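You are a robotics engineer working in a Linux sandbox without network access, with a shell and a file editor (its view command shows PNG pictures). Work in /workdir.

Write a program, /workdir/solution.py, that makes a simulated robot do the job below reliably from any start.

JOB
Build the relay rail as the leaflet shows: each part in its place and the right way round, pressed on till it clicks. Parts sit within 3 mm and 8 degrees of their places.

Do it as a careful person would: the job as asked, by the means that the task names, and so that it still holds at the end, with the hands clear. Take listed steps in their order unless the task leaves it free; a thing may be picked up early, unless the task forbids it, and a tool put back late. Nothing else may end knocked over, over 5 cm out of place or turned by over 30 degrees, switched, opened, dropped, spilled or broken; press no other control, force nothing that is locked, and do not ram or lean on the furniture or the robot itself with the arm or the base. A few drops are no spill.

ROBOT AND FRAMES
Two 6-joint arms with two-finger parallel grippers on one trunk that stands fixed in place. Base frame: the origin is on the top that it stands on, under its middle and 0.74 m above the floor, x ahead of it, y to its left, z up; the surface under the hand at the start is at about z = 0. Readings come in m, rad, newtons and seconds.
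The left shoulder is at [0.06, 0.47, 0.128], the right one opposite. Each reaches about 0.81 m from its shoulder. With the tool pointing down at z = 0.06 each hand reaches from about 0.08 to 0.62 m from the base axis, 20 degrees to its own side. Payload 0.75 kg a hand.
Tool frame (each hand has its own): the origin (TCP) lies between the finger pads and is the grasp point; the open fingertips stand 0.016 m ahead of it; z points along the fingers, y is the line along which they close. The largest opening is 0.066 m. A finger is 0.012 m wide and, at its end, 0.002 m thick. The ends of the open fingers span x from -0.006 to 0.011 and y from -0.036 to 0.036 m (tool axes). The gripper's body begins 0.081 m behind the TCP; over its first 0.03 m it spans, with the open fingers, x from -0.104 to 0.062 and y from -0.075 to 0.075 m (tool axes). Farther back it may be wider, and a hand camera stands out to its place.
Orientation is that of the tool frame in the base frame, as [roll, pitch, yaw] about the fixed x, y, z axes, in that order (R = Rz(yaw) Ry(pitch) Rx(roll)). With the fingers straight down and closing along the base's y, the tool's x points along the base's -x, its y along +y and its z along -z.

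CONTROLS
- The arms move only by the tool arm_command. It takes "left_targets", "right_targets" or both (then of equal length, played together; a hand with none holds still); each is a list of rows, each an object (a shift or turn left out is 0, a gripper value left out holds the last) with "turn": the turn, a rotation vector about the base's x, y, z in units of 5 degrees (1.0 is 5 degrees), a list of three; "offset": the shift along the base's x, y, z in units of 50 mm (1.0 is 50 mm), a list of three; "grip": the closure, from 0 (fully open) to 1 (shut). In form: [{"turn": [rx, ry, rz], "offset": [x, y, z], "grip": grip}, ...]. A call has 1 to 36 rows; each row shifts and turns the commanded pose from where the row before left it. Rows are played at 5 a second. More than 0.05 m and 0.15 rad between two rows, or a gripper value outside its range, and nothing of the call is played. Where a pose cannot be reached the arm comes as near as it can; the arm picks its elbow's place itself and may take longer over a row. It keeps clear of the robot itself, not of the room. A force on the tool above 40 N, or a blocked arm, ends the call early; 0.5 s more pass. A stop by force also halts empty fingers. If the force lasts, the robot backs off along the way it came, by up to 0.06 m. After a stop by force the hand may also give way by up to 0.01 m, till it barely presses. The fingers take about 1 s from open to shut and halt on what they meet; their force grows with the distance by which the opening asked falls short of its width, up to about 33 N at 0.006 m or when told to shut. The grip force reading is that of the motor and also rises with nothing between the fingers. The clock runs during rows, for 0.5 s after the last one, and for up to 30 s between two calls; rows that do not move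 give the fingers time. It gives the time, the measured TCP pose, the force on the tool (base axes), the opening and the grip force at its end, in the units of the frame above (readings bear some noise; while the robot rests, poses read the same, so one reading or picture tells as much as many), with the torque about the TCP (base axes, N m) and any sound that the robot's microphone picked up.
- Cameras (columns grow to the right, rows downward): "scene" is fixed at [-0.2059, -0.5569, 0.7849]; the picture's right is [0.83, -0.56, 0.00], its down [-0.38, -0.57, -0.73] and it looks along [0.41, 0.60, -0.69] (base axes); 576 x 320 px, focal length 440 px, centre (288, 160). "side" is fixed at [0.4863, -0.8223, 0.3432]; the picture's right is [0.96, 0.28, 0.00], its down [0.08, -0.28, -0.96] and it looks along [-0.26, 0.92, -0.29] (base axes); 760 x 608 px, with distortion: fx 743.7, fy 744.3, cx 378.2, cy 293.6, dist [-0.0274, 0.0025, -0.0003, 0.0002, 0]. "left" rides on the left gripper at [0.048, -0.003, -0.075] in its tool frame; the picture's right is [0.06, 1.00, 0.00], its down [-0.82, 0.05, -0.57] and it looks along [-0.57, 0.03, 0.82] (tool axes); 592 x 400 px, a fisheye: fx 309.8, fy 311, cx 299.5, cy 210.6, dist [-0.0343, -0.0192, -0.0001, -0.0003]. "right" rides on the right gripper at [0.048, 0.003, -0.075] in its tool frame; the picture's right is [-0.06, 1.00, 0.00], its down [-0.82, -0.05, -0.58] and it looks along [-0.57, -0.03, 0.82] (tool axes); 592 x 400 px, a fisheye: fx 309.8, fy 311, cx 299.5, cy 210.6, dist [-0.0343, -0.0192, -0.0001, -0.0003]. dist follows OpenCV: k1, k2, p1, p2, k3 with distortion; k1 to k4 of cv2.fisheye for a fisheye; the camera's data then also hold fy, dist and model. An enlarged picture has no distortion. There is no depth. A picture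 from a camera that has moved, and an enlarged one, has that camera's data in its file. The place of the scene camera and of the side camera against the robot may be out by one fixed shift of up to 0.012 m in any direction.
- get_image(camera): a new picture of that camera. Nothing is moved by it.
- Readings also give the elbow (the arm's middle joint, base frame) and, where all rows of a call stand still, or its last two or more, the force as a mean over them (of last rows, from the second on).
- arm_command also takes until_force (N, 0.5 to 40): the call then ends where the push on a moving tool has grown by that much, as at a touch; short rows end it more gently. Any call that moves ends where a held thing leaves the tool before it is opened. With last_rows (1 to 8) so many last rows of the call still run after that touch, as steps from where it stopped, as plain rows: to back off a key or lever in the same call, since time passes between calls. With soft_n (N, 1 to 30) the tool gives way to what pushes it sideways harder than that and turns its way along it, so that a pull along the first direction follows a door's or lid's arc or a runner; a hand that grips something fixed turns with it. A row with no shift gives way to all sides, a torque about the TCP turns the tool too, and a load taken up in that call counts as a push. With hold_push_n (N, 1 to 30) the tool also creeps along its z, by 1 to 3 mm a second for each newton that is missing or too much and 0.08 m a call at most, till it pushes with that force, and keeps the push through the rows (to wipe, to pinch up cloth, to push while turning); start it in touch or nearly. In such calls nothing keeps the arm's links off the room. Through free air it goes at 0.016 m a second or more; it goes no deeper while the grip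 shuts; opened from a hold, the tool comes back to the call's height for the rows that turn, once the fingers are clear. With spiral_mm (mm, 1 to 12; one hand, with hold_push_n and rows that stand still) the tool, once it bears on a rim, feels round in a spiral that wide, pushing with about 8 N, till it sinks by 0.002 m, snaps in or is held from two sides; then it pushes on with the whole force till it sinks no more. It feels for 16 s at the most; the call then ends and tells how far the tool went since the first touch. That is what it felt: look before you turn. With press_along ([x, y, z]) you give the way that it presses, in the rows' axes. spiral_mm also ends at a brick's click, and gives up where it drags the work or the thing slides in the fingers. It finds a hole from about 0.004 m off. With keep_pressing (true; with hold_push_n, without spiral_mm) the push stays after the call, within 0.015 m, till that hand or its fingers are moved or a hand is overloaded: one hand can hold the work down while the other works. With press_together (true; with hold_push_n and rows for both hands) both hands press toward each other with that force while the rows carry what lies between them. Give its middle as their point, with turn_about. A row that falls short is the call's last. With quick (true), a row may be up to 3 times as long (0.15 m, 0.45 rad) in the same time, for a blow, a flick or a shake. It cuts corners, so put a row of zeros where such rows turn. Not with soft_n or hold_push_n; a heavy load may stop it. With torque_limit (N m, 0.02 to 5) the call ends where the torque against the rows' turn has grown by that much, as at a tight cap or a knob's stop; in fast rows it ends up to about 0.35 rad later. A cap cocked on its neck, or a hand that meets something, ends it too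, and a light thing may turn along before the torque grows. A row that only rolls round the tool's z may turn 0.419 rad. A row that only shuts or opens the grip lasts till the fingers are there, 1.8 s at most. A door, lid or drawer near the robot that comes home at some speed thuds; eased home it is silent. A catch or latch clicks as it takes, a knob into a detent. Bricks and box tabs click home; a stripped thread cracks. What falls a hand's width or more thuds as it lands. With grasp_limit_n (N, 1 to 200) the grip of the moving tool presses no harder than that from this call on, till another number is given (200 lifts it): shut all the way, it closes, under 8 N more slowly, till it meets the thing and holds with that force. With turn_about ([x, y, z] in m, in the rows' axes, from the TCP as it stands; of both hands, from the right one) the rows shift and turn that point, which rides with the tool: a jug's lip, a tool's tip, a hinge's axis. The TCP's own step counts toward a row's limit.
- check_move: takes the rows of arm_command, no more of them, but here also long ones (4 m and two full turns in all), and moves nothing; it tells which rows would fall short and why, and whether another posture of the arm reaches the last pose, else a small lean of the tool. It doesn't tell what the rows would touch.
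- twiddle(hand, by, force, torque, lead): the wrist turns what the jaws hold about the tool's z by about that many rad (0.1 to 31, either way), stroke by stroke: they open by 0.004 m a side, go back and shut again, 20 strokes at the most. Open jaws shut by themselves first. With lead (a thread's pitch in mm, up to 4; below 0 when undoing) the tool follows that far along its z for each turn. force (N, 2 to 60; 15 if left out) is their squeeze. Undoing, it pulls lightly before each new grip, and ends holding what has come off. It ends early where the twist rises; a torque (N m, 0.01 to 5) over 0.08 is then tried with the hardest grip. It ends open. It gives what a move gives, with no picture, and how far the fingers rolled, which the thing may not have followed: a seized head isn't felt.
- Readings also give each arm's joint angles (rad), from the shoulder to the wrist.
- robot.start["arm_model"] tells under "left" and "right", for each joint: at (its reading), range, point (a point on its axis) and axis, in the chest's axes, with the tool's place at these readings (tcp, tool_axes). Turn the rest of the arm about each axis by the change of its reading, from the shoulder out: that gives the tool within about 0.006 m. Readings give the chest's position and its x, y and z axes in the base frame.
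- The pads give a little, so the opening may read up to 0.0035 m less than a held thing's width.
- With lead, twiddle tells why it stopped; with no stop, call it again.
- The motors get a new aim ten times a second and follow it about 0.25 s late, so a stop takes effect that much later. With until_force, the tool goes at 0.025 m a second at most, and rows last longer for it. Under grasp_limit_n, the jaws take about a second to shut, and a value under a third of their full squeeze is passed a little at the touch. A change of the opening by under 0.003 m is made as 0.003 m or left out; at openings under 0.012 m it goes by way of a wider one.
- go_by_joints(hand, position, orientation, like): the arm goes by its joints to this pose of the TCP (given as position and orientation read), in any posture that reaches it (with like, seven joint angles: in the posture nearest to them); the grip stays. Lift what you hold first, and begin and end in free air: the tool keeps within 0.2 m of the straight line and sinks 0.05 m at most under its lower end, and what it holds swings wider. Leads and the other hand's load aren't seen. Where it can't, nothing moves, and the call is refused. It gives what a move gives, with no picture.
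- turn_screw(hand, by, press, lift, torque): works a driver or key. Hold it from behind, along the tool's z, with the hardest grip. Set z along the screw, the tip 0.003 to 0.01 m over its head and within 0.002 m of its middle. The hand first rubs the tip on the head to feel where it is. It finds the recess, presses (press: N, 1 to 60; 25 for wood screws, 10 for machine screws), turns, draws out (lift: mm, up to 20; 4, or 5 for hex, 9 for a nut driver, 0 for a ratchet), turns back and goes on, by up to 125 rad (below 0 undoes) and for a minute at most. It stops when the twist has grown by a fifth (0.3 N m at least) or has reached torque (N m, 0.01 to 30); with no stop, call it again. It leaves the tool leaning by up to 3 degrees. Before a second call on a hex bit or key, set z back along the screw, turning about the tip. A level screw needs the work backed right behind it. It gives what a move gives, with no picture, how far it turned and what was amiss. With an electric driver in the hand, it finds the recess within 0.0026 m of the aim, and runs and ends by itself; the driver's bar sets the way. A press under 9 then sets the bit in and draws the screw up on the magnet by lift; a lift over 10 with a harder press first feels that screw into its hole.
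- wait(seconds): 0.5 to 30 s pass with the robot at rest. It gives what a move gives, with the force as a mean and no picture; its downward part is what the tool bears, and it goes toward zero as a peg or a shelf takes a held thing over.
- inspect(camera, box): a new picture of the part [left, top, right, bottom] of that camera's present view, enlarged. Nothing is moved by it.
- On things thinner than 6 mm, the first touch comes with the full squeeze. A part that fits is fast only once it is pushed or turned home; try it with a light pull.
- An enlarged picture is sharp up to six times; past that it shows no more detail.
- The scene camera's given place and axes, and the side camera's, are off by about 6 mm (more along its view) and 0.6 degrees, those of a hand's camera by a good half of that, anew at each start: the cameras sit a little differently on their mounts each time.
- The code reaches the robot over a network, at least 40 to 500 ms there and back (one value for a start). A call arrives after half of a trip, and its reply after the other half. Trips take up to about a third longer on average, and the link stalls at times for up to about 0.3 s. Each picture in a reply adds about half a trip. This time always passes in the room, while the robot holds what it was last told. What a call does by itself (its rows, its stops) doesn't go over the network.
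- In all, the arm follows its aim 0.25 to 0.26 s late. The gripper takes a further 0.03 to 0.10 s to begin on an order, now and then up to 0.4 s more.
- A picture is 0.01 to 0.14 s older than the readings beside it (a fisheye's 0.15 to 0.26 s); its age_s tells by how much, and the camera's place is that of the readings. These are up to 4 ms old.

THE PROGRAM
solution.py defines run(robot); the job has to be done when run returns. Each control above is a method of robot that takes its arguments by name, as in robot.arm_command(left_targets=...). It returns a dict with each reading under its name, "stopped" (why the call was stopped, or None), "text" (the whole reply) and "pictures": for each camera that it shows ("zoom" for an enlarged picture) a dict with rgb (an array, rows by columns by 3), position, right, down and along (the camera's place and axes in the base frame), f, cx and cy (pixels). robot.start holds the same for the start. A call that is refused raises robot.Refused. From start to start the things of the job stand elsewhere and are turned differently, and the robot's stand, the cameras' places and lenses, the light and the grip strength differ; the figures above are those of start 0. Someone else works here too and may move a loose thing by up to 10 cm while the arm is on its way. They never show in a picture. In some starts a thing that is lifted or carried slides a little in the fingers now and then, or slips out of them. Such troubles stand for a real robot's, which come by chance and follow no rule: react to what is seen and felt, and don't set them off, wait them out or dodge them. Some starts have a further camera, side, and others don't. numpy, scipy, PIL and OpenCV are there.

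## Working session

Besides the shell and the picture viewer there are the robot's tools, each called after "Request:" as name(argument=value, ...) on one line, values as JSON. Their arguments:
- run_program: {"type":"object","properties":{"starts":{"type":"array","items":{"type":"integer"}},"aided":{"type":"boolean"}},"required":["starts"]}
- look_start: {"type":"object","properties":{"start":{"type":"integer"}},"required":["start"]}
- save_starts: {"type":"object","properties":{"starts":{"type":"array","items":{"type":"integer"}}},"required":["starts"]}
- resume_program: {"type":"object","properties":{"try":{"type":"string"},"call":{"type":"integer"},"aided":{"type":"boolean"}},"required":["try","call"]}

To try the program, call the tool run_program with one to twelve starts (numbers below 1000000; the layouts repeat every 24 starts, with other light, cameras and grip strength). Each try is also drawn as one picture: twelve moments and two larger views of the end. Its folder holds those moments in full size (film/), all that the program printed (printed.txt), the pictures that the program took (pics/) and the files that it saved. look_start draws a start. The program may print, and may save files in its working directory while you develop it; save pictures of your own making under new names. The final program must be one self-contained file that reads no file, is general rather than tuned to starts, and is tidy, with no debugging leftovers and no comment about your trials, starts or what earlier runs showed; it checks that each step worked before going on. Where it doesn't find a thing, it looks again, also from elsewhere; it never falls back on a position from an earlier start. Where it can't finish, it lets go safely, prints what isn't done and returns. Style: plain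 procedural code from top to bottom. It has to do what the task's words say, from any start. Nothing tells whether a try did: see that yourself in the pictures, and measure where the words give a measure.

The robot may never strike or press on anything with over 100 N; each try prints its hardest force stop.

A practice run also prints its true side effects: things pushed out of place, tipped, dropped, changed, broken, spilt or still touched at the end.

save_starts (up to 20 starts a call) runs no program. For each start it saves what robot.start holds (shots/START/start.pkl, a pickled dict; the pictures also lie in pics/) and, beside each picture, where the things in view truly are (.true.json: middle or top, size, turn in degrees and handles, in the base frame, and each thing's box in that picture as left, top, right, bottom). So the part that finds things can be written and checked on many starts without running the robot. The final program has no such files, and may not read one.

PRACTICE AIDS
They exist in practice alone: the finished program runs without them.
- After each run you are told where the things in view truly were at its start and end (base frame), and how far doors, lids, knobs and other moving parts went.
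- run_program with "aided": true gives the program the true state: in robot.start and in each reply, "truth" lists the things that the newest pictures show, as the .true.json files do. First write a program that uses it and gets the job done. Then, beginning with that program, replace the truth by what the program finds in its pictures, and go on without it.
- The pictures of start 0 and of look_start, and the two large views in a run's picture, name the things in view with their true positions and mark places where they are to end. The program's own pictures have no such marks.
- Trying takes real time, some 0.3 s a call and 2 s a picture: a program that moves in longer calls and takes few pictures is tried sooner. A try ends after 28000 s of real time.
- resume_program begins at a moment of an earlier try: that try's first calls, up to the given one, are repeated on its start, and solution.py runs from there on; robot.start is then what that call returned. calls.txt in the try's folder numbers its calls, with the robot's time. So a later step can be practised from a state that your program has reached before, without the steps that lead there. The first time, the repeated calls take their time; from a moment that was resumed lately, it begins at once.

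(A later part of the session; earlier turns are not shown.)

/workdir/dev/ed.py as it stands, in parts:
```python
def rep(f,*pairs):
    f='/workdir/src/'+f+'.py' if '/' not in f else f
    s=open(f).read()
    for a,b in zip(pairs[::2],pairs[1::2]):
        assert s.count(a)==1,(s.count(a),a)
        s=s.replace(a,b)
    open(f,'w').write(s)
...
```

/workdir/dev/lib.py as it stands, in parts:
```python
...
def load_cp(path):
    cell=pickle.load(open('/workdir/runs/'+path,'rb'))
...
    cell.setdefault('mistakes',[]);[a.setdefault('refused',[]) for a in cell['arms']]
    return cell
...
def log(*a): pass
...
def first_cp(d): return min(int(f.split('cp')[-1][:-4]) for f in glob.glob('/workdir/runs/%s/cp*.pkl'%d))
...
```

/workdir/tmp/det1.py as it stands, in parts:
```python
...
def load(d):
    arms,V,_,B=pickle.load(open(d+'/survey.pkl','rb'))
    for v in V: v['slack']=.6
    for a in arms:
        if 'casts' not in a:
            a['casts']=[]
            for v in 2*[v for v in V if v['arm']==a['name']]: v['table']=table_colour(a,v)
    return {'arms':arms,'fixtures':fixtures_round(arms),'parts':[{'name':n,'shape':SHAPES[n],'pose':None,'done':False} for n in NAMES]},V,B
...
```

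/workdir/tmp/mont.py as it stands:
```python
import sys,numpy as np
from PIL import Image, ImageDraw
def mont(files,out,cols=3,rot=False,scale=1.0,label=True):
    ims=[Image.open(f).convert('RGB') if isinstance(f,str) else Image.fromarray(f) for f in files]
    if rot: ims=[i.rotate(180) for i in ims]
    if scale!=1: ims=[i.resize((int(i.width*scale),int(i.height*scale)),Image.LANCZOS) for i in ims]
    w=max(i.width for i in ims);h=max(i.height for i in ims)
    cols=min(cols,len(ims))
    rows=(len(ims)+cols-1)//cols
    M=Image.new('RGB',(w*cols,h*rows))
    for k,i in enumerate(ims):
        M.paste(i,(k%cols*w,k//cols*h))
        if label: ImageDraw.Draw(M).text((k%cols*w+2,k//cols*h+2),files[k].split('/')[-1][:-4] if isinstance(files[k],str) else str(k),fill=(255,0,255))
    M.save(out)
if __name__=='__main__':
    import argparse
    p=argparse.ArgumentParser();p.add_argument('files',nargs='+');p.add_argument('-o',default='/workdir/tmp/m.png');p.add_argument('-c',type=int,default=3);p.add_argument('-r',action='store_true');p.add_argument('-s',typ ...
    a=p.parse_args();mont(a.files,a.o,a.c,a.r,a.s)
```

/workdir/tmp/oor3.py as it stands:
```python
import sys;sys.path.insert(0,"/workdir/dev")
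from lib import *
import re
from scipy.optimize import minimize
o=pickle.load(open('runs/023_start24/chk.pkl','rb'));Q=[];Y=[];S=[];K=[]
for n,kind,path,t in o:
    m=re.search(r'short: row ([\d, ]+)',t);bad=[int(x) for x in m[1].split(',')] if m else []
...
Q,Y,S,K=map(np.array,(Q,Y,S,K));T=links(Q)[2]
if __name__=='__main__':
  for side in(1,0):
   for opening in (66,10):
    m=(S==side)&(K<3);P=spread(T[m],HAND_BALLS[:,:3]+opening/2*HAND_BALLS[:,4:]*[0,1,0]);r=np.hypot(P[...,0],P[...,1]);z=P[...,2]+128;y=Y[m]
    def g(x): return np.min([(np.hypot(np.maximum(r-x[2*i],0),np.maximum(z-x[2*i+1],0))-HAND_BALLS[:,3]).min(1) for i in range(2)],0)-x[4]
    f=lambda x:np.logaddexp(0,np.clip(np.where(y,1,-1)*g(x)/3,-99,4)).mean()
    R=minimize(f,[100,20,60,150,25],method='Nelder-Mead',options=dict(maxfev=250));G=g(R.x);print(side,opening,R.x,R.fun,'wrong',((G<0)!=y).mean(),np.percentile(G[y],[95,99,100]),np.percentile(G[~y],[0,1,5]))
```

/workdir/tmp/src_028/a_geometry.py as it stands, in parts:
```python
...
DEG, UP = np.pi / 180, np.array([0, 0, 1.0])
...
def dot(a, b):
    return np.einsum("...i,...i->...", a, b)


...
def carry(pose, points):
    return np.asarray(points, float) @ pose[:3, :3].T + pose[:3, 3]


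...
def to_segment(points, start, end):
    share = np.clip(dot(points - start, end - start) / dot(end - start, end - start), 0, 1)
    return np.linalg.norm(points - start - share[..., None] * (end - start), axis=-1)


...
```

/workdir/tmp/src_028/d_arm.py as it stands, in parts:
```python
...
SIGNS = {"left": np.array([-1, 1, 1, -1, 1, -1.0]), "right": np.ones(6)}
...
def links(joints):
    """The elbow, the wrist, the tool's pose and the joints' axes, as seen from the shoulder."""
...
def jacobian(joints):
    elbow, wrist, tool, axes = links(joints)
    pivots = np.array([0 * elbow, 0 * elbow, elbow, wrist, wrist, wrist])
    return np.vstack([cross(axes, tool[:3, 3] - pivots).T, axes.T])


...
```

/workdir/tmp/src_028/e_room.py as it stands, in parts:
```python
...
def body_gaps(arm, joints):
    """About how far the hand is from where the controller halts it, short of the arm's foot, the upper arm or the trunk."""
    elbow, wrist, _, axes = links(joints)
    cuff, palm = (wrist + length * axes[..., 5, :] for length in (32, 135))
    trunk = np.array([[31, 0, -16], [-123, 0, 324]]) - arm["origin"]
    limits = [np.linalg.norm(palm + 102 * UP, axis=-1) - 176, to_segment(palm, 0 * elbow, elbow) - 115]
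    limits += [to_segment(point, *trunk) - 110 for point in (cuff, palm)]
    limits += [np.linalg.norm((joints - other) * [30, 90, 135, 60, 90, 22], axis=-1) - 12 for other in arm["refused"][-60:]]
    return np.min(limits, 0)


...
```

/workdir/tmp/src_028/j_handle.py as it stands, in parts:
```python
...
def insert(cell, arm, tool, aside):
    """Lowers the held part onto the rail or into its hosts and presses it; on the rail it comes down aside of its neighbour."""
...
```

```bash
cd /workdir && cat > tmp/r45.py <<'E'
import pickle,numpy as np
f=open('/workdir/runs/028_start45/rec.pkl','rb');pickle.load(f)
c=0
for i in range(1,1300):
    n,k,o=pickle.load(f)
    if i>=779 and n=='check_move' and 'fall short' in o['text']:
        c+=1
        if c<9: print(i,len(k['left_targets']),o['text'][:420].replace('\n',' | '))
print(c)
E
python tmp/r45.py; cat dev/lib.py | head -60; sed -n 1,60p tmp/oor7.py
```

```text
781 26 left hand would fall short: row 21, 22, 23, 24, 25 (row 21: the arm would meet the robot's body; short by 0.001 m and 0.052 rad; no clear posture reaches the last pose from here; it does with the tool turned by [0.087, 0.209, -0.122] rad about the base axes)
793 17 left hand would fall short: row 2, 3, 4, 5, 6, 7 (row 2: the arm would meet the robot's body; short by 0.001 m and 0.122 rad; another posture of the arm reaches the last pose)
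799 4 left hand would fall short: row 3 (row 3: the arm would meet the robot's body; short by 0.005 m and 0.0 rad; no clear posture reaches the last pose from here; it does with the tool turned by [-0.052, 0.262, 0.0] rad about the base axes)
815 24 left hand would fall short: row 23, 24 (row 23: the arm would meet the robot's body; short by 0.007 m and 0.035 rad; no clear posture reaches the last pose from here; it does with the tool turned by [-0.087, 0.471, 0.192] rad about the base axes)
838 17 left hand would fall short: row 14, 15, 16 (row 14: the arm would meet the robot's body; short by 0.004 m and 0.122 rad; no clear posture reaches the last pose from here; it does with the tool turned by [-0.419, 0.262, 0.157] rad about the base axes)
856 13 left hand would fall short: row 6, 7 (row 6: the arm would meet the robot's body; short by 0.004 m and 0.07 rad; another posture of the arm reaches the last pose)
861 13 left hand would fall short: row 12, 13 (row 12: the arm would meet the robot's body; short by 0.003 m and 0.017 rad; no clear posture reaches the last pose from here; it does with the tool turned by [-0.105, 0.506, 0.105] rad about the base axes)
883 26 left hand would fall short: row 26 (row 26: the arm would meet the robot's body; short by 0.008 m and 0.035 rad; no clear posture reaches the last pose from here; it does with the tool turned by [-0.419, 0.227, 0.209] rad about the base axes)
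26
import glob,sys,pickle,time,os,json
sys.path.insert(0,'/workdir/tmp')
os.environ.setdefault('OPENBLAS_NUM_THREADS','1')
for _f in sorted(glob.glob('/workdir/src/*.py')): exec(compile(open(_f).read(),_f,'exec'))
from mont import mont
from scipy.spatial.transform import Rotation as Rot
np.set_printoptions(precision=2,suppress=True,linewidth=170)
def draw(view,items,s=1,screens=None,gamma=.7,r=20):
    im=(255*(view['rgb']/255)**gamma).astype(np.uint8)
    im=cv2.resize(im,None,fx=s,fy=s,interpolation=cv2.INTER_CUBIC)
    for k,it in enumerate(items):
        col=it[2] if len(it)>2 else (255,0,255)
        for p in outline(it[0],it[1],view,screens)['pixels']:
            cv2.circle(im,tuple(np.round(((p+.5)*s-.5)*16).astype(int).tolist()),r,col,-1,cv2.LINE_AA,4)
    return im
def records(path):
    f=open(path+'/rec.pkl','rb');yield pickle.load(f)
    while True:
        try: n,k,r=pickle.load(f)
        except Exception: return
        for p in r['pictures'].values(): p['rgb']=cv2.imdecode(p['rgb'],1)
        yield n,k,r
def fish(pose,pic,P):
    L=carry(inverse(pose),P);r=np.hypot(L[...,0],L[...,1])+1e-9;th=np.arctan2(r,L[...,2]);k=pic['dist'];td=np.where(th<1.4,th*(1+k[0]*th**2+k[1]*th**4+k[2]*th**6+k[3]*th**8),9)
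    return np.stack([L[...,0]/r*td*pic['f']+pic['cx']-.5,L[...,1]/r*td*pic['fy']+pic['cy']-.5],-1).astype(np.float32)
class Fake:
    def __init__(s,r): s.r=r
    def inspect(s,**k): return s.r
def load_cp(path):
    cell=pickle.load(open('/workdir/runs/'+path,'rb'))
    for p in cell['parts']: p['shape']=SHAPES[p['name']];p.setdefault('missed',[]);p.setdefault('sure',True);p.setdefault('sought',True)
    cell.setdefault('mistakes',[]);[a.setdefault('refused',[]) for a in cell['arms']]
    return cell
def views_from(d,cell,n=0,only=None):
    """call number -> view, rebuilt from a run's record with the cell's calibration"""
    R=records('/workdir/runs/'+d);next(R);arms={a['name']:dict(a) for a in cell['arms']};out={}
    for name,k,r in R:
        n+=1
        if only is not None and n>max(only): break
        if name!='inspect':
            for a in arms.values():
                if a['name']+'_position' in r: take_readings(a,r)
        elif k['camera'] in arms and (only is None or n in only): out[n]=snap({'robot':Fake(r),'clicks':0},arms[k['camera']],np.zeros(3),50)
    return out
def log(*a): pass
def save_view(*a): pass
def dd(a,b,S=None):
    m=np.eye(4) if S is None else shift(*S['middle'])
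    return (difference(a@m,b@m)*[1,1,1,57.3,57.3,57.3]).round(1)
def first_cp(d): return min(int(f.split('cp')[-1][:-4]) for f in glob.glob('/workdir/runs/%s/cp*.pkl'%d))
def survey_of(d):
    """the cell with no part found yet, and the survey's views"""
    k=first_cp(d);cell=load_cp('%s/cp%d.pkl'%(d,k));f='/workdir/runs/%s/sv.pkl'%d
    if not os.path.exists(f):
        a=max(int(l.split()[0][1:]) for l in open('/workdir/runs/%s/log.txt'%d) if ' calibrated ' in l)
        pickle.dump(list(views_from(d,cell,0,range(a+1,k+1)).values())[:len(SURVEY)],open(f,'wb'))
    for p in cell['parts']: p['was']=p['pose'];p['pose']=None
    return cell,pickle.load(open(f,'rb'))
import sys;sys.path.insert(0,"/workdir/tmp")
from oor3 import *
c=load_cp('021_start24/cp110.pkl');off=np.where(S[:,None],c['arms'][0]['offsets'],c['arms'][1]['offsets']);print(off[[0,-1]]/DEG)
def fit(g,x0,y):
    for s in(6,3):
        f=lambda x:(np.logaddexp(0,np.clip(np.where(y,1,-1)*g(x)/s,-99,8))*np.where(y,3,1)).mean()+1e-6*((x-X0)**2).sum()
        X0=np.array(x0,float) if s==6 else X0
        R=minimize(f,x0,method='BFGS',options=dict(maxiter=150,gtol=1e-6));x0=R.x
    G=g(R.x);print(R.x.round(),'%.3f'%R.fun,'wrong',((G<0)!=y).sum(),np.percentile(G[y],[90,95,99,100]),np.percentile(G[~y],[0,1,5]));return G
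def seg(P,p,q):
    u=q-p;s=np.clip(dot(P-p,u)/dot(u,u),0,1);return np.linalg.norm(P-p-s[...,None]*u,axis=-1)
for k in(0,1):
    m=K<3;y=Y[m];e,w,Tm,_=links(Q[m]+k*off[m]);at=lambda *p:spread(Tm,np.array([p],float))[:,0];N=lambda v:np.linalg.norm(v,axis=-1)
    g=lambda x:np.min([N(at(0,0,x[0])-x[1]*UP)-x[2],N(at(-90,0,-120)-x[3]*UP)-x[4],seg(at(0,0,x[5]),0*e,e)-x[6],seg(at(0,0,x[7]),x[8]*UP,x[9]*UP)-x[10],
      np.minimum(*[N(at(0,s*x[11],x[12])-x[13]*UP) for s in(-1,1)])-x[14]],0)
    G=fit(g,[-68,-100,168,-80,130,-30,90,-10,-120,0,100,40,-60,-80,130],y)
    print(np.c_[Q[m],S[m],G][y&(G>12)].round(1)[:8])
```

```bash
cd /workdir && cat > tmp/r45b.py <<'E'
import sys;sys.path.insert(0,'/workdir/dev')
from lib import *
for d in sorted(glob.glob('/workdir/runs/02[4-8]_start*')):
    cps=sorted(glob.glob(d+'/cp*.pkl'),key=lambda f:int(f.split('cp')[-1][:-4]))
    if not cps: continue
    c=load_cp(cps[-1].split('runs/')[1])
    for a in c['arms']:
        if a['refused']:
            R=np.array(a['refused']);b=dict(a,refused=[])
            print(d[-11:],a['name'],len(R),(a['offsets']/DEG).round(1),'read',np.percentile(body_gaps(b,R),[0,50,100]).round(),'true',np.percentile(body_gaps(b,R+a['offsets']),[0,50,100]).round())
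E
python tmp/r45b.py
```

```text
024_start52 left 2 [-0.3  0.1  0.2  1.3 -2.1 -1.2] read [15. 22. 29.] true [17. 24. 30.]
024_start67 left 18 [-0.6  0.1 -0.1  1.7 -0.2 -5.7] read [10. 25. 52.] true [13. 26. 51.]
025_start32 left 2 [ 0.1 -0.1  0.1 -0.1 -0.6  0.3] read [18. 18. 19.] true [19. 19. 19.]
025_start36 right 2 [ 0.  -0.1  0.   0.1  0.9 -4. ] read [40. 40. 40.] true [40. 40. 40.]
025_start91 left 2 [-0.6  0.1 -0.1  1.7 -0.2 -4.9] read [21. 23. 24.] true [22. 24. 26.]
027_start46 left 2 [-0.2  0.1  0.2  0.2  2.   0.5] read [16. 22. 28.] true [12. 18. 25.]
28_start115 left 2 [-0.6  0.1 -0.2  1.7 -0.2 -4.8] read [17. 24. 32.] true [18. 25. 32.]
028_start45 left 58 [-0.8  0.1 -0.1  2.4 -3.4  0.4] read [10. 24. 38.] true [13. 28. 37.]
```

```bash
cd /workdir && cat tmp/oor3.py | head -30; cat > tmp/r45c.py <<'E'
import sys;sys.path.insert(0,'/workdir/dev')
from lib import *
for d in sorted(glob.glob('/workdir/runs/02[4-8]_start*')):
    cps=sorted(glob.glob(d+'/cp*.pkl'),key=lambda f:int(f.split('cp')[-1][:-4]))
    if not cps: continue
    c=load_cp(cps[-1].split('runs/')[1])
    for a in c['arms']:
        if a['refused']:
            R=np.array(a['refused'])[::2];b=dict(a,refused=[])
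            e,w,T,ax=links(R)
            for q,t,ww,g in zip(R,T,w,body_gaps(b,R)):
                f=lambda p:(lambda P:'%4.0f/%4.0f'%(np.hypot(*P[:2]),P[2]))(carry(t,p))
                print(d[-7:],a['name'][0],q,'%3.0f'%g,'tcp',f([0,0,0]),'palm',f([0,0,-65]),'d405',f([-90,0,-120]),'cam',f([48,0,-80]),'ends',f([0,70,-90]),f([0,-70,-90]),'wr',f([0,0,-200]))
E
python tmp/r45c.py
```

```text
import sys;sys.path.insert(0,"/workdir/dev")
from lib import *
import re
from scipy.optimize import minimize
o=pickle.load(open('runs/023_start24/chk.pkl','rb'));Q=[];Y=[];S=[];K=[]
for n,kind,path,t in o:
    m=re.search(r'short: row ([\d, ]+)',t);bad=[int(x) for x in m[1].split(',')] if m else []
    for i in range(5,bad[0] if bad else 20): Q.append(path[i]);Y.append(i+1 in bad);S.append(n=='left');K.append(kind)
Q,Y,S,K=map(np.array,(Q,Y,S,K));T=links(Q)[2]
if __name__=='__main__':
  for side in(1,0):
   for opening in (66,10):
    m=(S==side)&(K<3);P=spread(T[m],HAND_BALLS[:,:3]+opening/2*HAND_BALLS[:,4:]*[0,1,0]);r=np.hypot(P[...,0],P[...,1]);z=P[...,2]+128;y=Y[m]
    def g(x): return np.min([(np.hypot(np.maximum(r-x[2*i],0),np.maximum(z-x[2*i+1],0))-HAND_BALLS[:,3]).min(1) for i in range(2)],0)-x[4]
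    f=lambda x:np.logaddexp(0,np.clip(np.where(y,1,-1)*g(x)/3,-99,4)).mean()
    R=minimize(f,[100,20,60,150,25],method='Nelder-Mead',options=dict(maxfev=250));G=g(R.x);print(side,opening,R.x,R.fun,'wrong',((G<0)!=y).mean(),np.percentile(G[y],[95,99,100]),np.percentile(G[~y],[0,1,5]))
start52 l [-0.64  0.11  2.32  0.06  1.54 -1.79]  29 tcp  144/ -71 palm  191/ -27 d405  240/  29 cam  211/ -26 ends  162/  40  257/ -59 wr  289/  65
start67 l [-0.49 -0.19  2.41 -0.16  1.46 -1.17]  32 tcp  145/ -45 palm  176/  10 d405  235/  29 cam  181/  38 ends  129/  61  249/   3 wr  241/ 126
start67 l [ 0.02 -0.24  2.48 -0.39  1.41 -0.25]  27 tcp  153/ -44 palm  170/   9 d405  256/   4 cam  144/  48 ends  143/  18  228/  41 wr  222/ 119
start67 l [-1.41 -0.36  2.48  0.23  1.4  -2.07]  25 tcp  140/ -37 palm  160/  21 d405  175/ 103 cam  179/  18 ends  105/  61  233/  27 wr  206/ 143
start67 l [-1.23 -0.36  2.49  0.14  1.39  1.81]  20 tcp  134/ -42 palm  156/  18 d405  166/  66 cam  185/  33 ends  225/  14  107/  68 wr  203/ 142
start67 l [-1.8  -0.43  2.58  0.38  1.36  0.18]  10 tcp  135/ -42 palm  145/  15 d405  233/  24 cam  113/  48 ends  199/  53  121/  20 wr  181/ 133
start67 l [-1.21 -0.24  2.44  0.21  1.4   0.57]  30 tcp  148/ -47 palm  173/  10 d405  258/  16 cam  153/  46 ends  236/  25  144/  39 wr  229/ 129
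start67 l [-1.99  0.04  2.44  0.4   1.48  1.08]  14 tcp  144/ -65 palm  173/ -24 d405  210/ -40 cam  193/  12 ends  244/ -46  131/  29 wr  255/  61
start67 l [-0.94 -0.15  2.39 -0.02  1.48  2.03]  31 tcp  140/ -47 palm  176/   7 d405  192/  76 cam  205/   8 ends  245/  -5  139/  62 wr  249/ 121
start67 l [-0.84 -0.06  2.38  0.06  1.54 -0.29]  25 tcp  132/ -50 palm  174/  -1 d405  278/ -15 cam  148/  39 ends  192/  34  211/   1 wr  262/ 101
start32 l [-1.01 -0.    2.41 -0.13  1.37 -0.45]  18 tcp  144/ -82 palm  181/ -30 d405  275/ -39 cam  160/   9 ends  171/   2  237/ -23 wr  260/  77
start36 r [ 2.53 -0.07  2.48 -0.65  1.38 -1.33]  40 tcp  190/ -53 palm  196/ -10 d405  183/ -21 cam  226/  26 ends  143/  43  260/ -29 wr  240/  80
start91 l [-1.19 -0.14  2.41  0.06  1.47  1.16]  24 tcp  135/ -52 palm  172/   1 d405  242/  23 cam  174/  27 ends  242/ -13  134/  57 wr  248/ 112
start46 l [-1.17 -0.2   2.44  0.28  1.44  1.29]  28 tcp  147/ -45 palm  172/   8 d405  210/  22 cam  188/  38 ends  245/  -2  120/  60 wr  234/ 120
tart115 l [-0.61 -0.16  2.39 -0.13  1.51 -0.43]  32 tcp  139/ -41 palm  174/  12 d405  270/   8 cam  151/  51 ends  165/  43  229/  23 wr  248/ 123
start45 l [-0.28 -0.17  2.4  -0.25  1.55  0.1 ]  32 tcp  139/ -34 palm  171/  16 d405  274/   8 cam  140/  56 ends  182/  18  210/  54 wr  246/ 122
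start45 l [-0.8  -0.29  2.44  0.    1.46  0.75]  27 tcp  132/ -37 palm  162/  21 d405  253/  40 cam  141/  51 ends  222/  22  140/  65 wr  223/ 142
start45 l [-0.35 -0.29  2.54 -0.23  1.27 -0.44]  10 tcp  142/ -66 palm  160/  -7 d405  248/   6 cam  135/  27 ends  135/  16  220/  16 wr  205/ 116
start45 l [-0.88 -0.37  2.48  0.13  1.37  0.43]  27 tcp  141/ -40 palm  161/  21 d405  254/  42 cam  130/  52 ends  214/  43  145/  47 wr  204/ 148
start45 l [-0.87 -0.31  2.46  0.13  1.43 -2.47]  23 tcp  134/ -41 palm  160/  17 d405  140/ 103 cam  198/  11 ends  132/  52  223/  27 wr  216/ 139
start45 l [-1.49 -0.23  2.44  0.24  1.59 -0.05]  23 tcp  123/ -27 palm  156/  23 d405  258/  12 cam  125/  63 ends  198/  58  165/  26 wr  232/ 127
start45 l [-0.78 -0.52  2.53  0.06  1.3   0.56]  26 tcp  142/ -34 palm  152/  30 d405  239/  69 cam  120/  53 ends  205/  52  129/  58 wr  175/ 163
start45 l [-0.93 -0.25  2.44  0.18  1.49 -2.78]  25 tcp  131/ -37 palm  161/  18 d405  127/ 112 cam  204/   5 ends  151/  42  217/  36 wr  228/ 132
start45 l [ 0.64 -0.14  2.51 -0.51  1.57  0.4 ]  16 tcp  141/ -31 palm  157/   9 d405  257/  -5 cam  122/  43 ends  155/ -18  196/  65 wr  227/  90
start45 l [-0.67 -0.23  2.43 -0.07  1.48  2.22]  24 tcp  131/ -42 palm  163/  14 d405  166/  93 cam  196/  10 ends  231/  10  130/  61 wr  232/ 130
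start45 l [-0.94 -0.22  2.43  0.18  1.48  0.35]  27 tcp  136/ -40 palm  166/  14 d405  262/  13 cam  140/  53 ends  221/  32  156/  39 wr  233/ 128
start45 l [-0.75 -0.53  2.56  0.07  1.31 -2.56]  14 tcp  129/ -39 palm  142/  24 d405   98/  96 cam  184/  29 ends  119/  53  197/  44 wr  169/ 156
start45 l [-1.31 -0.58  2.56  0.28  1.43 -0.15]  17 tcp  124/ -22 palm  132/  39 d405  230/  70 cam   89/  64 ends  163/  82  141/  42 wr  160/ 165
start45 l [-0.57 -0.61  2.6  -0.04  1.21 -0.76]  15 tcp  140/ -41 palm  144/  24 d405  220/  73 cam  117/  42 ends  107/  50  201/  48 wr  152/ 159
start45 l [-0.28 -0.25  2.44 -0.27  1.49  2.75]  29 tcp  140/ -34 palm  165/  20 d405  134/ 116 cam  204/   6 ends  225/  41  144/  40 wr  228/ 132
start45 l [-0.97 -0.11  2.38  0.21  1.59 -2.8 ]  31 tcp  135/ -36 palm  173/  12 d405  153/ 113 cam  212/  -9 ends  165/  35  230/  26 wr  257/ 112
start45 l [-0.47 -0.55  2.54 -0.15  1.31  2.52]  24 tcp  140/ -31 palm  148/  32 d405  109/ 105 cam  186/  37 ends  207/  58  114/  56 wr  168/ 164
start45 l [-1.73  0.04  2.41  0.4   1.62  0.58]  18 tcp  138/ -43 palm  170/  -8 d405  233/ -50 cam  172/  39 ends  241/ -10  140/  22 wr  262/  66
start45 l [-0.45 -0.52  2.53 -0.15  1.3  -0.59]  27 tcp  145/ -32 palm  153/  31 d405  235/  66 cam  126/  56 ends  121/  54  211/  57 wr  174/ 163
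start45 l [-0.28 -0.22  2.43 -0.27  1.48 -0.38]  31 tcp  144/ -37 palm  170/  16 d405  260/  12 cam  147/  56 ends  150/  37  230/  38 wr  233/ 128
start45 l [-0.23 -0.11  2.38 -0.31  1.59  2.82]  34 tcp  143/ -33 palm  175/  14 d405  155/ 116 cam  213/  -8 ends  236/  33  160/  31 wr  255/ 111
start45 l [-0.35 -0.37  2.49 -0.22  1.39 -0.47]  25 tcp  141/ -38 palm  159/  21 d405  247/  35 cam  133/  54 ends  134/  44  218/  44 wr  203/ 144
start45 l [-0.52 -0.56  2.6  -0.04  1.16 -0.71]  15 tcp  147/ -50 palm  151/  15 d405  228/  64 cam  122/  33 ends  116/  41  207/  39 wr  159/ 150
start45 l [-0.93 -0.26  2.44  0.18  1.46 -2.78]  26 tcp  137/ -40 palm  164/  16 d405  128/ 109 cam  207/   4 ends  152/  40  220/  35 wr  226/ 132
start45 l [-0.29 -0.27  2.44 -0.27  1.48 -0.39]  32 tcp  144/ -33 palm  167/  22 d405  257/  21 cam  143/  61 ends  146/  42  227/  45 wr  226/ 137
start45 l [-0.55 -0.59  2.61 -0.04  1.18  2.4 ]  13 tcp  142/ -46 palm  146/  19 d405  106/  80 cam  184/  30 ends  203/  43  110/  45 wr  154/ 153
start45 l [-0.18  0.04  2.33 -0.33  1.65 -0.23]  38 tcp  150/ -38 palm  188/   1 d405  274/ -38 cam  173/  48 ends  177/  13  248/  19 wr  281/  82
start45 l [-0.2   0.01  2.36 -0.33  1.67  2.86]  32 tcp  141/ -32 palm  178/   6 d405  171/ 111 cam  212/ -24 ends  241/  21  166/  20 wr  273/  86
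start45 l [-0.3  -0.3   2.45 -0.28  1.49  2.74]  31 tcp  140/ -29 palm  163/  26 d405  130/ 121 cam  202/  14 ends  223/  49  140/  46 wr  220/ 141
```

```bash
cd /workdir && ls runs/*/rec.pkl | wc -l; ls runs/023_start24/chk.pkl; cat > tmp/r45d.py <<'E'
import sys;sys.path.insert(0,'/workdir/dev')
from lib import *
import re
Q=[];Y=[];O=[];D=[]
for d in sorted(glob.glob('/workdir/runs/02[4-8]_start*')):
    if os.path.exists(d+'/rec.pkl'):
        f=open(d+'/rec.pkl','rb');pickle.load(f)
        while True:
            try: n,k,o=pickle.load(f)
            except Exception: break
            if n=='arm_command':
                for s in('left','right'):
                    if s+'_targets' in k and 'out of reach' not in o['text']:
                        Q.append(np.array(o[s+'_joint angles'])[[0,1,3,4,5,6]]*SIGNS[s]);Y.append(0);O.append(o[s+'_opening']*1000);D.append(d[-3:])
    cps=sorted(glob.glob(d+'/cp*.pkl'),key=lambda f:int(f.split('cp')[-1][:-4]))
    if cps:
        c=load_cp(cps[-1].split('runs/')[1])
        for a in c['arms']:
            for q in a['refused'][::2]: Q.append(q);Y.append(1);O.append(60);D.append(d[-3:])
pickle.dump((np.array(Q),np.array(Y),np.array(O)),open('/workdir/tmp/selfc.pkl','wb'))
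Q,Y,O=map(np.array,(Q,Y,O));T=links(Q)[2];r=np.hypot(T[:,0,3],T[:,1,3]);z=T[:,2,3]
print(len(Q))
for i in np.flatnonzero((Y==0)&(r<160)&(z<20))[:70]: print(D[i],Q[i],'%.0f %.0f o%.0f'%(r[i],z[i],O[i]),'%.0f'%body_gaps(dict(c['arms'][0],refused=[]),Q[i]))
E
python tmp/r45d.py
```

```text
25
runs/023_start24/chk.pkl
5621
t91 [-1.05 -0.17  2.48 -0.03  1.27  0.08] 146 -76 o0 17
t91 [-1.05 -0.11  2.5  -0.03  1.19  0.07] 145 -96 o0 8
t91 [-1.04 -0.07  2.52 -0.04  1.14  0.08] 146 -107 o0 5
t91 [-1.05 -0.05  2.52 -0.03  1.12  0.08] 146 -112 o0 4
t91 [-1.02 -0.06  2.52 -0.02  1.11  0.1 ] 146 -112 o0 4
t91 [-1.   -0.06  2.52 -0.01  1.12  0.11] 146 -112 o0 4
t91 [-0.97 -0.06  2.52  0.    1.12  0.13] 145 -111 o0 4
t91 [-0.94 -0.05  2.52  0.01  1.12  0.15] 147 -112 o0 5
t91 [-0.92 -0.05  2.52  0.03  1.11  0.17] 148 -112 o0 6
t91 [-0.91 -0.05  2.51  0.04  1.12  0.17] 148 -112 o0 6
t91 [-0.93 -0.05  2.52  0.03  1.12  0.16] 147 -111 o0 5
t91 [-0.93 -0.16  2.47  0.02  1.28  0.17] 147 -76 o0 18
t91 [ 0.36 -0.33  2.56 -0.47  1.38  1.23] 149 -43 o66 16
115 [-0.88 -0.36  2.58 -0.01  1.09  0.1 ] 155 -76 o42 12
115 [-0.9  -0.31  2.62 -0.01  1.    0.08] 154 -96 o42 3
115 [-0.89 -0.26  2.63  0.    0.94  0.07] 155 -107 o42 0
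115 [-0.89 -0.24  2.64 -0.01  0.92  0.08] 155 -111 o42 -1
115 [-0.91 -0.24  2.64 -0.02  0.92  0.08] 155 -112 o27 -2
115 [-0.91 -0.36  2.58 -0.02  1.09  0.07] 154 -77 o27 12
t45 [-1.36 -0.2   2.36  0.28  1.57  2.25] 152 -22 o66 47
t45 [-0.67 -0.47  2.4  -0.02  1.45  1.94] 150 -6 o66 53
t45 [-0.68 -0.47  2.4  -0.02  1.45  1.94] 151 -6 o66 54
t45 [-1.36 -0.2   2.37  0.28  1.56  2.25] 151 -22 o66 46
t45 [-0.87 -0.28  2.43  0.04  1.48  0.92] 133 -35 o25 29
t45 [-0.35 -0.37  2.49 -0.22  1.38 -0.47] 142 -38 o25 26
t45 [-0.35 -0.31  2.52 -0.23  1.3  -0.45] 143 -58 o25 15
t45 [-0.35 -0.39  2.46 -0.22  1.45 -0.48] 140 -23 o25 34
t45 [-0.22 -0.51  2.45 -0.22  1.45 -0.72] 145 -7 o66 45
t45 [ 0.58 -0.12  2.48 -0.51  1.56  0.4 ] 149 -31 o65 24
t45 [-1.21 -0.6   2.52  0.24  1.43 -0.3 ] 131 -12 o66 29
t45 [-0.96 -0.68  2.53  0.14  1.39 -0.53] 130 -9 o66 30
t45 [ 0.51 -0.23  2.5  -0.49  1.55  0.76] 144 -25 o66 24
t45 [-0.97 -0.68  2.53  0.14  1.39 -0.53] 129 -9 o66 29
t45 [ 0.41 -0.36  2.52 -0.46  1.51  1.14] 142 -19 o66 26
t45 [-1.44 -0.58  2.56  0.33  1.46 -0.04] 125 -15 o66 20
t45 [ 0.4  -0.37  2.52 -0.46  1.51  1.13] 143 -18 o66 27
t45 [-0.72 -0.83  2.59  0.02  1.33  0.27] 122 -10 o66 16
t45 [-1.37 -0.14  2.34  0.3   1.59 -1.08] 156 -22 o66 50
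t45 [-0.72 -0.83  2.59  0.02  1.34  0.29] 122 -10 o66 16
t45 [ 0.4  -0.37  2.52 -0.46  1.51  1.13] 142 -19 o66 26
t45 [ 0.39 -0.37  2.52 -0.47  1.51  1.12] 143 -17 o66 28
t45 [-1.37 -0.19  2.36  0.28  1.56  2.25] 153 -23 o66 47
t45 [-0.41 -0.79  2.58 -0.14  1.35  0.13] 127 -8 o66 22
t45 [-1.37 -0.14  2.34  0.3   1.59 -1.07] 156 -22 o66 50
t45 [-0.74 -0.83  2.59  0.02  1.34  0.25] 123 -9 o66 17
t45 [ 0.4  -0.37  2.52 -0.47  1.51  1.13] 143 -18 o66 27
t45 [-0.57 -0.38  2.36 -0.06  1.47 -0.06] 158 -9 o66 59
t45 [-0.72 -0.84  2.59  0.02  1.33  0.27] 122 -9 o66 16
t45 [ 0.4  -0.38  2.52 -0.47  1.51  1.13] 141 -18 o66 26
t45 [-0.21 -0.06  2.34 -0.29  1.58 -0.3 ] 153 -36 o24 42
t45 [-0.21 -0.01  2.37 -0.29  1.5  -0.28] 154 -57 o24 33
t45 [-0.21  0.02  2.39 -0.29  1.46 -0.27] 153 -67 o24 27
t45 [-0.22  0.03  2.39 -0.29  1.44 -0.27] 152 -73 o24 25
t45 [-0.22  0.03  2.39 -0.29  1.44 -0.27] 152 -73 o9 25
t45 [-0.23 -0.07  2.36 -0.29  1.57 -0.31] 151 -38 o9 39
t47 [-1.15 -0.26  2.5  -0.08  1.22 -0.24] 155 -70 o60 23
t47 [-1.15 -0.2   2.53 -0.08  1.12 -0.23] 156 -91 o60 13
t47 [-1.15 -0.17  2.54 -0.08  1.08 -0.23] 156 -100 o60 11
t47 [-1.16 -0.15  2.55 -0.08  1.05 -0.23] 156 -105 o60 9
t47 [-1.16 -0.15  2.55 -0.09  1.05 -0.22] 156 -106 o45 9
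t47 [-1.15 -0.26  2.5  -0.08  1.22 -0.23] 156 -70 o45 23
```

```bash
cd /workdir && cat > tmp/r45e.py <<'E'
import sys;sys.path.insert(0,'/workdir/dev')
from lib import *
import re
from scipy.optimize import minimize
Q=[];Y=[];O=[];G=[]
for d in sorted(glob.glob('/workdir/runs/02[4-8]_start*')):
    if not os.path.exists(d+'/rec.pkl'): continue
    ref={}
    for l in open(d+'/log.txt'):
        if ' REFUSED ' in l: ref[int(l.split()[0][1:])]=np.array([float(x) for x in re.findall(r'-?\d+\.\d*',l.split('array')[1])])
    f=open(d+'/rec.pkl','rb');last=pickle.load(f);i=0
    while True:
        try: n,k,o=pickle.load(f)
        except Exception: break
        i+=1
        for s in('left','right'):
            if s+'_targets' in k:
                if n=='arm_command' and 'out of reach' not in o['text']:
                    Q.append(np.array(o[s+'_joint angles'])[[0,1,3,4,5,6]]*SIGNS[s]);Y.append(0);O.append(o[s+'_opening']*1000);G.append(O[-1])
                if n=='check_move' and i in ref:
                    Q.append(ref[i]);Y.append(1);O.append(last[s+'_opening']*1000);G.append(66*(1-k[s+'_targets'][0].get('grip',1-O[-1]/66)))
        if 'left_opening' in o: last=o
Q,Y,O,G=map(np.array,(Q,Y,O,G));pickle.dump((Q,Y,O,G),open('/workdir/tmp/selfc.pkl','wb'))
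T=links(Q)[2]
for i in np.flatnonzero(Y): print(Q[i],'%.0f %.0f open %.0f asked %.0f'%(np.hypot(*T[i,:2,3]),T[i,2,3],O[i],G[i]))
E
python tmp/r45e.py
```

```text
[-0.61 -0.16  2.39 -0.13  1.51 -0.43] 139 -42 open 66 asked 66
[-0.28 -0.17  2.4  -0.25  1.55  0.1 ] 139 -33 open 66 asked 24
[-0.8  -0.29  2.44  0.    1.46  0.75] 132 -38 open 25 asked 24
[-0.35 -0.29  2.54 -0.23  1.27 -0.44] 141 -66 open 25 asked 25
[-0.88 -0.37  2.48  0.13  1.37  0.43] 141 -40 open 66 asked 54
[-0.87 -0.31  2.46  0.13  1.43 -2.47] 135 -40 open 66 asked 54
[-1.49 -0.23  2.44  0.24  1.59 -0.05] 121 -27 open 66 asked 66
[-0.78 -0.52  2.53  0.06  1.3   0.56] 141 -34 open 66 asked 54
[-0.93 -0.25  2.44  0.18  1.49 -2.78] 132 -38 open 66 asked 54
[ 0.64 -0.14  2.51 -0.51  1.57  0.4 ] 141 -31 open 66 asked 66
[-0.67 -0.23  2.43 -0.07  1.48  2.22] 131 -42 open 66 asked 24
[-0.94 -0.22  2.43  0.18  1.48  0.35] 136 -41 open 66 asked 54
[-0.75 -0.53  2.56  0.07  1.31 -2.56] 130 -39 open 66 asked 54
[-1.31 -0.58  2.56  0.28  1.43 -0.15] 123 -21 open 66 asked 24
[-0.57 -0.61  2.6  -0.04  1.21 -0.76] 140 -41 open 66 asked 24
[-0.28 -0.25  2.44 -0.27  1.49  2.75] 140 -34 open 66 asked 24
[-0.97 -0.11  2.38  0.21  1.59 -2.8 ] 134 -35 open 54 asked 54
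[-0.47 -0.55  2.54 -0.15  1.31  2.52] 140 -30 open 66 asked 24
[-1.73  0.04  2.41  0.4   1.62  0.58] 139 -43 open 66 asked 66
[-0.45 -0.52  2.53 -0.15  1.3  -0.59] 144 -33 open 66 asked 24
[-0.28 -0.22  2.43 -0.27  1.48 -0.38] 144 -38 open 66 asked 24
[-0.23 -0.11  2.38 -0.31  1.59  2.82] 144 -31 open 66 asked 24
[-0.35 -0.37  2.49 -0.22  1.39 -0.47] 140 -38 open 66 asked 24
[-0.52 -0.56  2.6  -0.04  1.16 -0.71] 147 -49 open 66 asked 24
[-0.93 -0.26  2.44  0.18  1.46 -2.78] 137 -39 open 54 asked 54
[-0.29 -0.27  2.44 -0.27  1.48 -0.39] 142 -33 open 66 asked 24
[-0.55 -0.59  2.61 -0.04  1.18  2.4 ] 141 -47 open 66 asked 24
[-0.18  0.04  2.33 -0.33  1.65 -0.23] 149 -38 open 66 asked 24
[-0.2   0.01  2.36 -0.33  1.67  2.86] 139 -33 open 66 asked 24
[-0.3  -0.3   2.45 -0.28  1.49  2.74] 139 -29 open 66 asked 24
```

```bash
cd /workdir && cat > tmp/r45f.py <<'E'
import sys;sys.path.insert(0,"/workdir/tmp")
from oor3 import *
Q2,Y2,O2,G2=pickle.load(open('/workdir/tmp/selfc.pkl','rb'))
arm=dict(load_cp('028_start45/cp%d.pkl'%first_cp('028_start45'))['arms'][0],refused=[])
m=K<3;Qa=np.vstack([Q[m],Q2]);Ya=np.r_[Y[m],Y2>0];Oa=np.r_[np.full(m.sum(),66.),O2];src=np.r_[np.zeros(m.sum()),np.ones(len(Q2))]
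old=body_gaps(arm,Qa);T=links(Qa)[2]
keep=((old>5)|~Ya)&(np.hypot(T[:,0,3],T[:,1,3])<230);Qa,Ya,Oa,old,T,src=[a[keep] for a in(Qa,Ya,Oa,old,T,src)]
print(len(Qa),Ya.sum(),(Ya&(src==0)).sum())
def seg(P,p,q):
    u=q-p;s=np.clip(dot(P-p,u)/dot(u,u),0,1);return np.linalg.norm(P-p-s[...,None]*u,axis=-1)
def g(x): return seg(T[:,:3,3]+x[0]*T[:,:3,2],x[1]*UP,x[2]*UP)-x[3]-x[4]*Oa/100
def g2(x): return np.min([seg(T[:,:3,3]+x[0]*T[:,:3,2]+s*(Oa/2+x[4])[:,None]*T[:,:3,1],x[1]*UP,x[2]*UP) for s in(-1,1)],0)-x[3]
for gg,x0 in((g,[-10,-120,-30,130,30]),(g2,[-10,-120,-30,110,10])):
    X0=np.array(x0,float)
    for s in(6,3,2):
        f=lambda x:(np.logaddexp(0,np.clip(np.where(Ya,1,-1)*gg(x)/s,-99,5))*np.where(Ya,3,1)).sum()+1e-4*((x-X0)**2).sum()
        R=minimize(f,x0,method='Nelder-Mead',options=dict(maxfev=3000));x0=R.x
    G=gg(R.x);print(R.x.round(),'%.1f'%R.fun,'refused',np.sort(G[Ya]).round(),'ok',np.sort(G[~Ya])[:40].round())
E
python tmp/r45f.py
```

```text
5239 97 67
[  17. -122. -122.  138.   13.] 1155.2 refused [-30. -29. -26. -25. -22. -22. -21. -21. -21. -21. -20. -18. -17. -13. -13. -13. -11.  -9.  -8.  -7.  -6.  -3.  -3.  -3.  -2.  -2.  -1.  -1.  -1.  -0.   0.   0.   1.
   1.   1.   2.   2.   3.   4.   4.   5.   5.   5.   6.   6.   6.   6.   6.   7.   7.   7.   8.  10.  10.  10.  10.  11.  12.  13.  14.  14.  15.  20.  26.  26.  27.
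  32.  36.  42.  43.  48.  48.  48.  54.  55.  57.  58.  59.  61.  62.  62.  63.  64.  72.  74.  75.  76.  78.  81.  81.  85.  88. 100. 101. 112. 113. 124.] ok [-33. -27. -26. -24. -22. -21. -20. -19. -18. -17. -17. -17. -17. -16. -16. -16. -15. -15. -14. -13. -13. -12. -12. -11. -11. -11. -11. -11. -10. -10. -10.  -9.  -9.
  -8.  -8.  -8.  -7.  -7.  -7.  -7.]
[  39. -130. -130.  120.    5.] 917.9 refused [-35. -32. -30. -30. -26. -24. -24. -19. -18. -16. -15. -15. -14. -13. -13. -12. -12. -12. -11. -10.  -9.  -9.  -8.  -8.  -7.  -7.  -7.  -6.  -6.  -6.  -5.  -4.  -4.
  -4.  -4.  -4.  -4.  -3.  -2.  -2.  -2.  -2.  -1.   0.   0.   1.   1.   2.   2.   3.   3.   3.   4.   4.   6.   6.   6.   7.   7.   8.   9.   9.  14.  17.  23.  31.
  35.  37.  42.  43.  46.  48.  51.  56.  60.  60.  61.  63.  64.  65.  66.  76.  82.  83.  86.  94.  97.  97. 103. 103. 108. 111. 112. 123. 126. 132. 166.] ok [-38. -29. -27. -26. -23. -23. -22. -21. -20. -20. -19. -18. -17. -16. -16. -15. -15. -15. -14. -13. -13. -12. -11. -10.  -9.  -9.  -8.  -8.  -8.  -8.  -7.  -7.  -7.
  -7.  -6.  -6.  -6.  -6.  -6.  -6.]
```

```bash
cd /workdir && cat > tmp/e9.py <<'E'
import sys;sys.path.insert(0,'/workdir/dev')
from ed import *
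rep('e_room','''    elbow, wrist, _, axes = links(joints)
    cuff, palm''','''    elbow, wrist, tool, axes = links(joints)
    cuff, palm''','''    limits += [to_segment(point, *trunk) - 110 for point in (cuff, palm)]
''','''    limits += [to_segment(point, *trunk) - 110 for point in (cuff, palm)]
    limits += [to_segment(tool[..., :3, 3], -128 * UP, -70 * UP) - 142]
''')
E
cat dev/ed.py; python tmp/e9.py; git diff --stat 2>/dev/null | tail -1; diff -r src tmp/src_028; ls shots | tr '\n' ' '; ls shots/3 shots/3/pics
```

```text
def rep(f,*pairs):
    f='/workdir/src/'+f+'.py' if '/' not in f else f
    s=open(f).read()
    for a,b in zip(pairs[::2],pairs[1::2]):
        assert s.count(a)==1,(s.count(a),a)
        s=s.replace(a,b)
    open(f,'w').write(s)
def fn(f,name,new):
    """replaces a whole top-level function (new='' deletes it)"""
    import re
    f='/workdir/src/'+f+'.py';s=open(f).read()
    m=re.search(r'^def %s\(.*?(?=\n\n\n|\Z)'%name,s,re.S|re.M);assert m,name
    t=s[:m.start()]+new.strip('\n')+s[m.end():] if new else s[:m.start()].rstrip('\n')+s[m.end():]
    open(f,'w').write(t.rstrip('\n')+'\n')
diff -r src/e_room.py tmp/src_028/e_room.py
135c135
<     elbow, wrist, tool, axes = links(joints)
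---
>     elbow, wrist, _, axes = links(joints)
140d139
<     limits += [to_segment(tool[..., :3, 3], -128 * UP, -70 * UP) - 142]
0 1 10 11 12 13 14 15 16 17 18 19 2 20 21 22 23 3 4 5 6 7 8 9 shots/3:
pics
start.pkl

shots/3/pics:
000_left.json
000_left.png
000_left.true.json
000_right.json
000_right.png
000_right.true.json
000_scene.json
000_scene.png
000_scene.true.json
000_side.json
000_side.png
000_side.true.json
```

```bash
cd /workdir && cat tmp/x_leaf.py; python - <<'E'
import json
t=json.load(open('/workdir/shots/3/pics/000_scene.true.json'))
t=t if isinstance(t,list) else list(t.values())[0]
for x in t: print(str(x)[:200])
E
```

```text
_make=make_cell;_C=[]
def make_cell(robot):
    _C.append(_make(robot));return _C[0]
_run0=run
def run(robot):
    _run0(robot);cell=_C[0]
    l,r=[a['shoulder'][:3,3] for a in cell['arms']];d=l-r;B=shift(*((l+r)/2*[1,1,0]))@turn(0,0,np.arctan2(d[1],d[0])-np.pi/2)@shift(-60,0,0)
    p=robot.start['pictures']['scene']
    for name,Q in(('leaf',np.array([[-70,252,85],[212,252,85],[212,203,0],[-70,203,0.]])),('rail',np.array([[-155,70,45],[155,70,45],[155,-70,45],[-155,-70,45.]]))):
        L=carry(inverse(B@picture_pose(p)),Q);u=L[:,:2]/L[:,2:]*p['f']+[p['cx'],p['cy']]
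        b=np.clip(np.r_[u.min(0)-6,u.max(0)+6],0,[576,320,576,320])
        z=robot.inspect(camera='scene',box=[int(x) for x in b])['pictures']['zoom']
        L=carry(inverse(B@picture_pose(z)),Q);u=L[:,:2]/L[:,2:]*z['f']+[z['cx'],z['cy']]
        cv2.imwrite('z_%s.png'%name,cv2.warpPerspective(z['rgb'][...,::-1],cv2.getPerspectiveTransform(u.astype(np.float32),np.float32([[0,0],[640,0],[640,240],[0,240]])),(640,240),flags=cv2.INTER_CUBIC))Traceback (most recent call last):
  File "<stdin>", line 4, in <module>
TypeError: 'float' object is not iterable
```

```bash
cd /workdir && python - <<'E'
import json
t=json.load(open('/workdir/shots/3/pics/000_scene.true.json'))
print(t.keys())
for k,v in t.items():
    if isinstance(v,list):
        for x in v:
            s=str(x)
            if 'leaf' in s or 'plate' in s: print(s[:400])
E
```

```text
dict_keys(['time_s', 'things'])
```

```bash
cd /workdir && python - <<'E'
import json
t=json.load(open('/workdir/shots/3/pics/000_scene.true.json'))['things']
print(type(t))
for x in (t.items() if isinstance(t,dict) else t): print(str(x)[:230])
E
```

```text
<class 'list'>
{'name': 'end stop', 'centre': [0.326, 0.256, 0.021], 'size': [0.01, 0.052, 0.042], 'yaw': -78.0, 'tilt': 0, 'foot_top_z': [0.0, 0.042], 'box': [260, 126, 273, 141]}
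{'name': 'earth terminal', 'centre': [0.166, 0.334, 0.008], 'size': [0.016, 0.06, 0.056], 'yaw': 106.0, 'tilt': 90, 'foot_top_z': [0.0, 0.016], 'box': [206, 132, 228, 151]}
{'name': 'neutral terminal', 'centre': [0.418, 0.262, 0.008], 'size': [0.016, 0.06, 0.056], 'yaw': -129.0, 'tilt': 90, 'foot_top_z': [0.0, 0.016], 'box': [279, 116, 284, 131]}
{'name': 'line terminal', 'centre': [0.047, 0.206, 0.008], 'size': [0.016, 0.06, 0.056], 'yaw': 160.0, 'tilt': 90, 'foot_top_z': [0.0, 0.016], 'box': [192, 170, 212, 189]}
{'name': 'line terminal', 'centre': [0.28, 0.425, 0.008], 'size': [0.016, 0.06, 0.056], 'yaw': 119.0, 'tilt': 90, 'foot_top_z': [0.0, 0.016], 'box': [222, 104, 243, 121]}
{'name': 'fuse terminal', 'centre': [0.143, 0.166, 0.009], 'size': [0.018, 0.066, 0.046], 'yaw': 158.0, 'tilt': 90, 'foot_top_z': [0.0, 0.018], 'box': [226, 165, 242, 185]}
{'name': 'rail power supply', 'centre': [0.117, 0.056, 0.018], 'size': [0.036, 0.084, 0.06], 'yaw': 144.0, 'tilt': 90, 'foot_top_z': [0.0, 0.036], 'box': [232, 187, 254, 216]}
{'name': 'rail socket', 'centre': [0.481, -0.324, 0.016], 'size': [0.038, 0.08, 0.032], 'yaw': 6.0, 'tilt': 0, 'foot_top_z': [0.0, 0.032], 'box': [397, 222, 426, 250]}
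{'name': 'rail socket', 'centre': [0.22, -0.215, 0.016], 'size': [0.028, 0.08, 0.032], 'yaw': -112.0, 'tilt': 0, 'foot_top_z': [0.0, 0.032], 'box': [305, 245, 315, 260]}
{'name': 'rail socket', 'centre': [0.252, -0.336, 0.01], 'size': [0.02, 0.08, 0.032], 'yaw': 61.0, 'tilt': 90, 'foot_top_z': [0.0, 0.02], 'box': [339, 272, 369, 287]}
{'name': 'end stop', 'centre': [0.335, 0.327, 0.021], 'size': [0.01, 0.052, 0.042], 'yaw': -104.0, 'tilt': 0, 'foot_top_z': [0.0, 0.042], 'box': [251, 114, 265, 126]}
{'name': 'terminal bridge', 'centre': [0.268, 0.331, 0.005], 'size': [0.03, 0.009, 0.028], 'yaw': -117.0, 'tilt': 90, 'foot_top_z': [0.0, 0.009], 'box': [238, 126, 246, 134]}
{'name': 'fuse carrier', 'centre': [0.367, 0.47, 0.008], 'size': [0.016, 0.034, 0.036], 'yaw': -101.0, 'tilt': 90, 'foot_top_z': [0.0, 0.016], 'box': [241, 90, 251, 100]}
{'name': 'lamp module', 'centre': [0.369, -0.226, 0.005], 'size': [0.015, 0.01, 0.03], 'yaw': -147.0, 'tilt': 90, 'foot_top_z': [0.0, 0.01], 'box': [356, 226, 366, 234]}
{'name': 'lamp module', 'centre': [0.271, -0.091, 0.014], 'size': [0.015, 0.01, 0.03], 'yaw': -4.0, 'tilt': 90, 'foot_top_z': [0.009, 0.019]}
{'name': 'lamp module', 'centre': [0.334, 0.199, 0.005], 'size': [0.015, 0.01, 0.03], 'yaw': 125.0, 'tilt': 90, 'foot_top_z': [0.0, 0.01], 'box': [274, 141, 280, 149]}
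```

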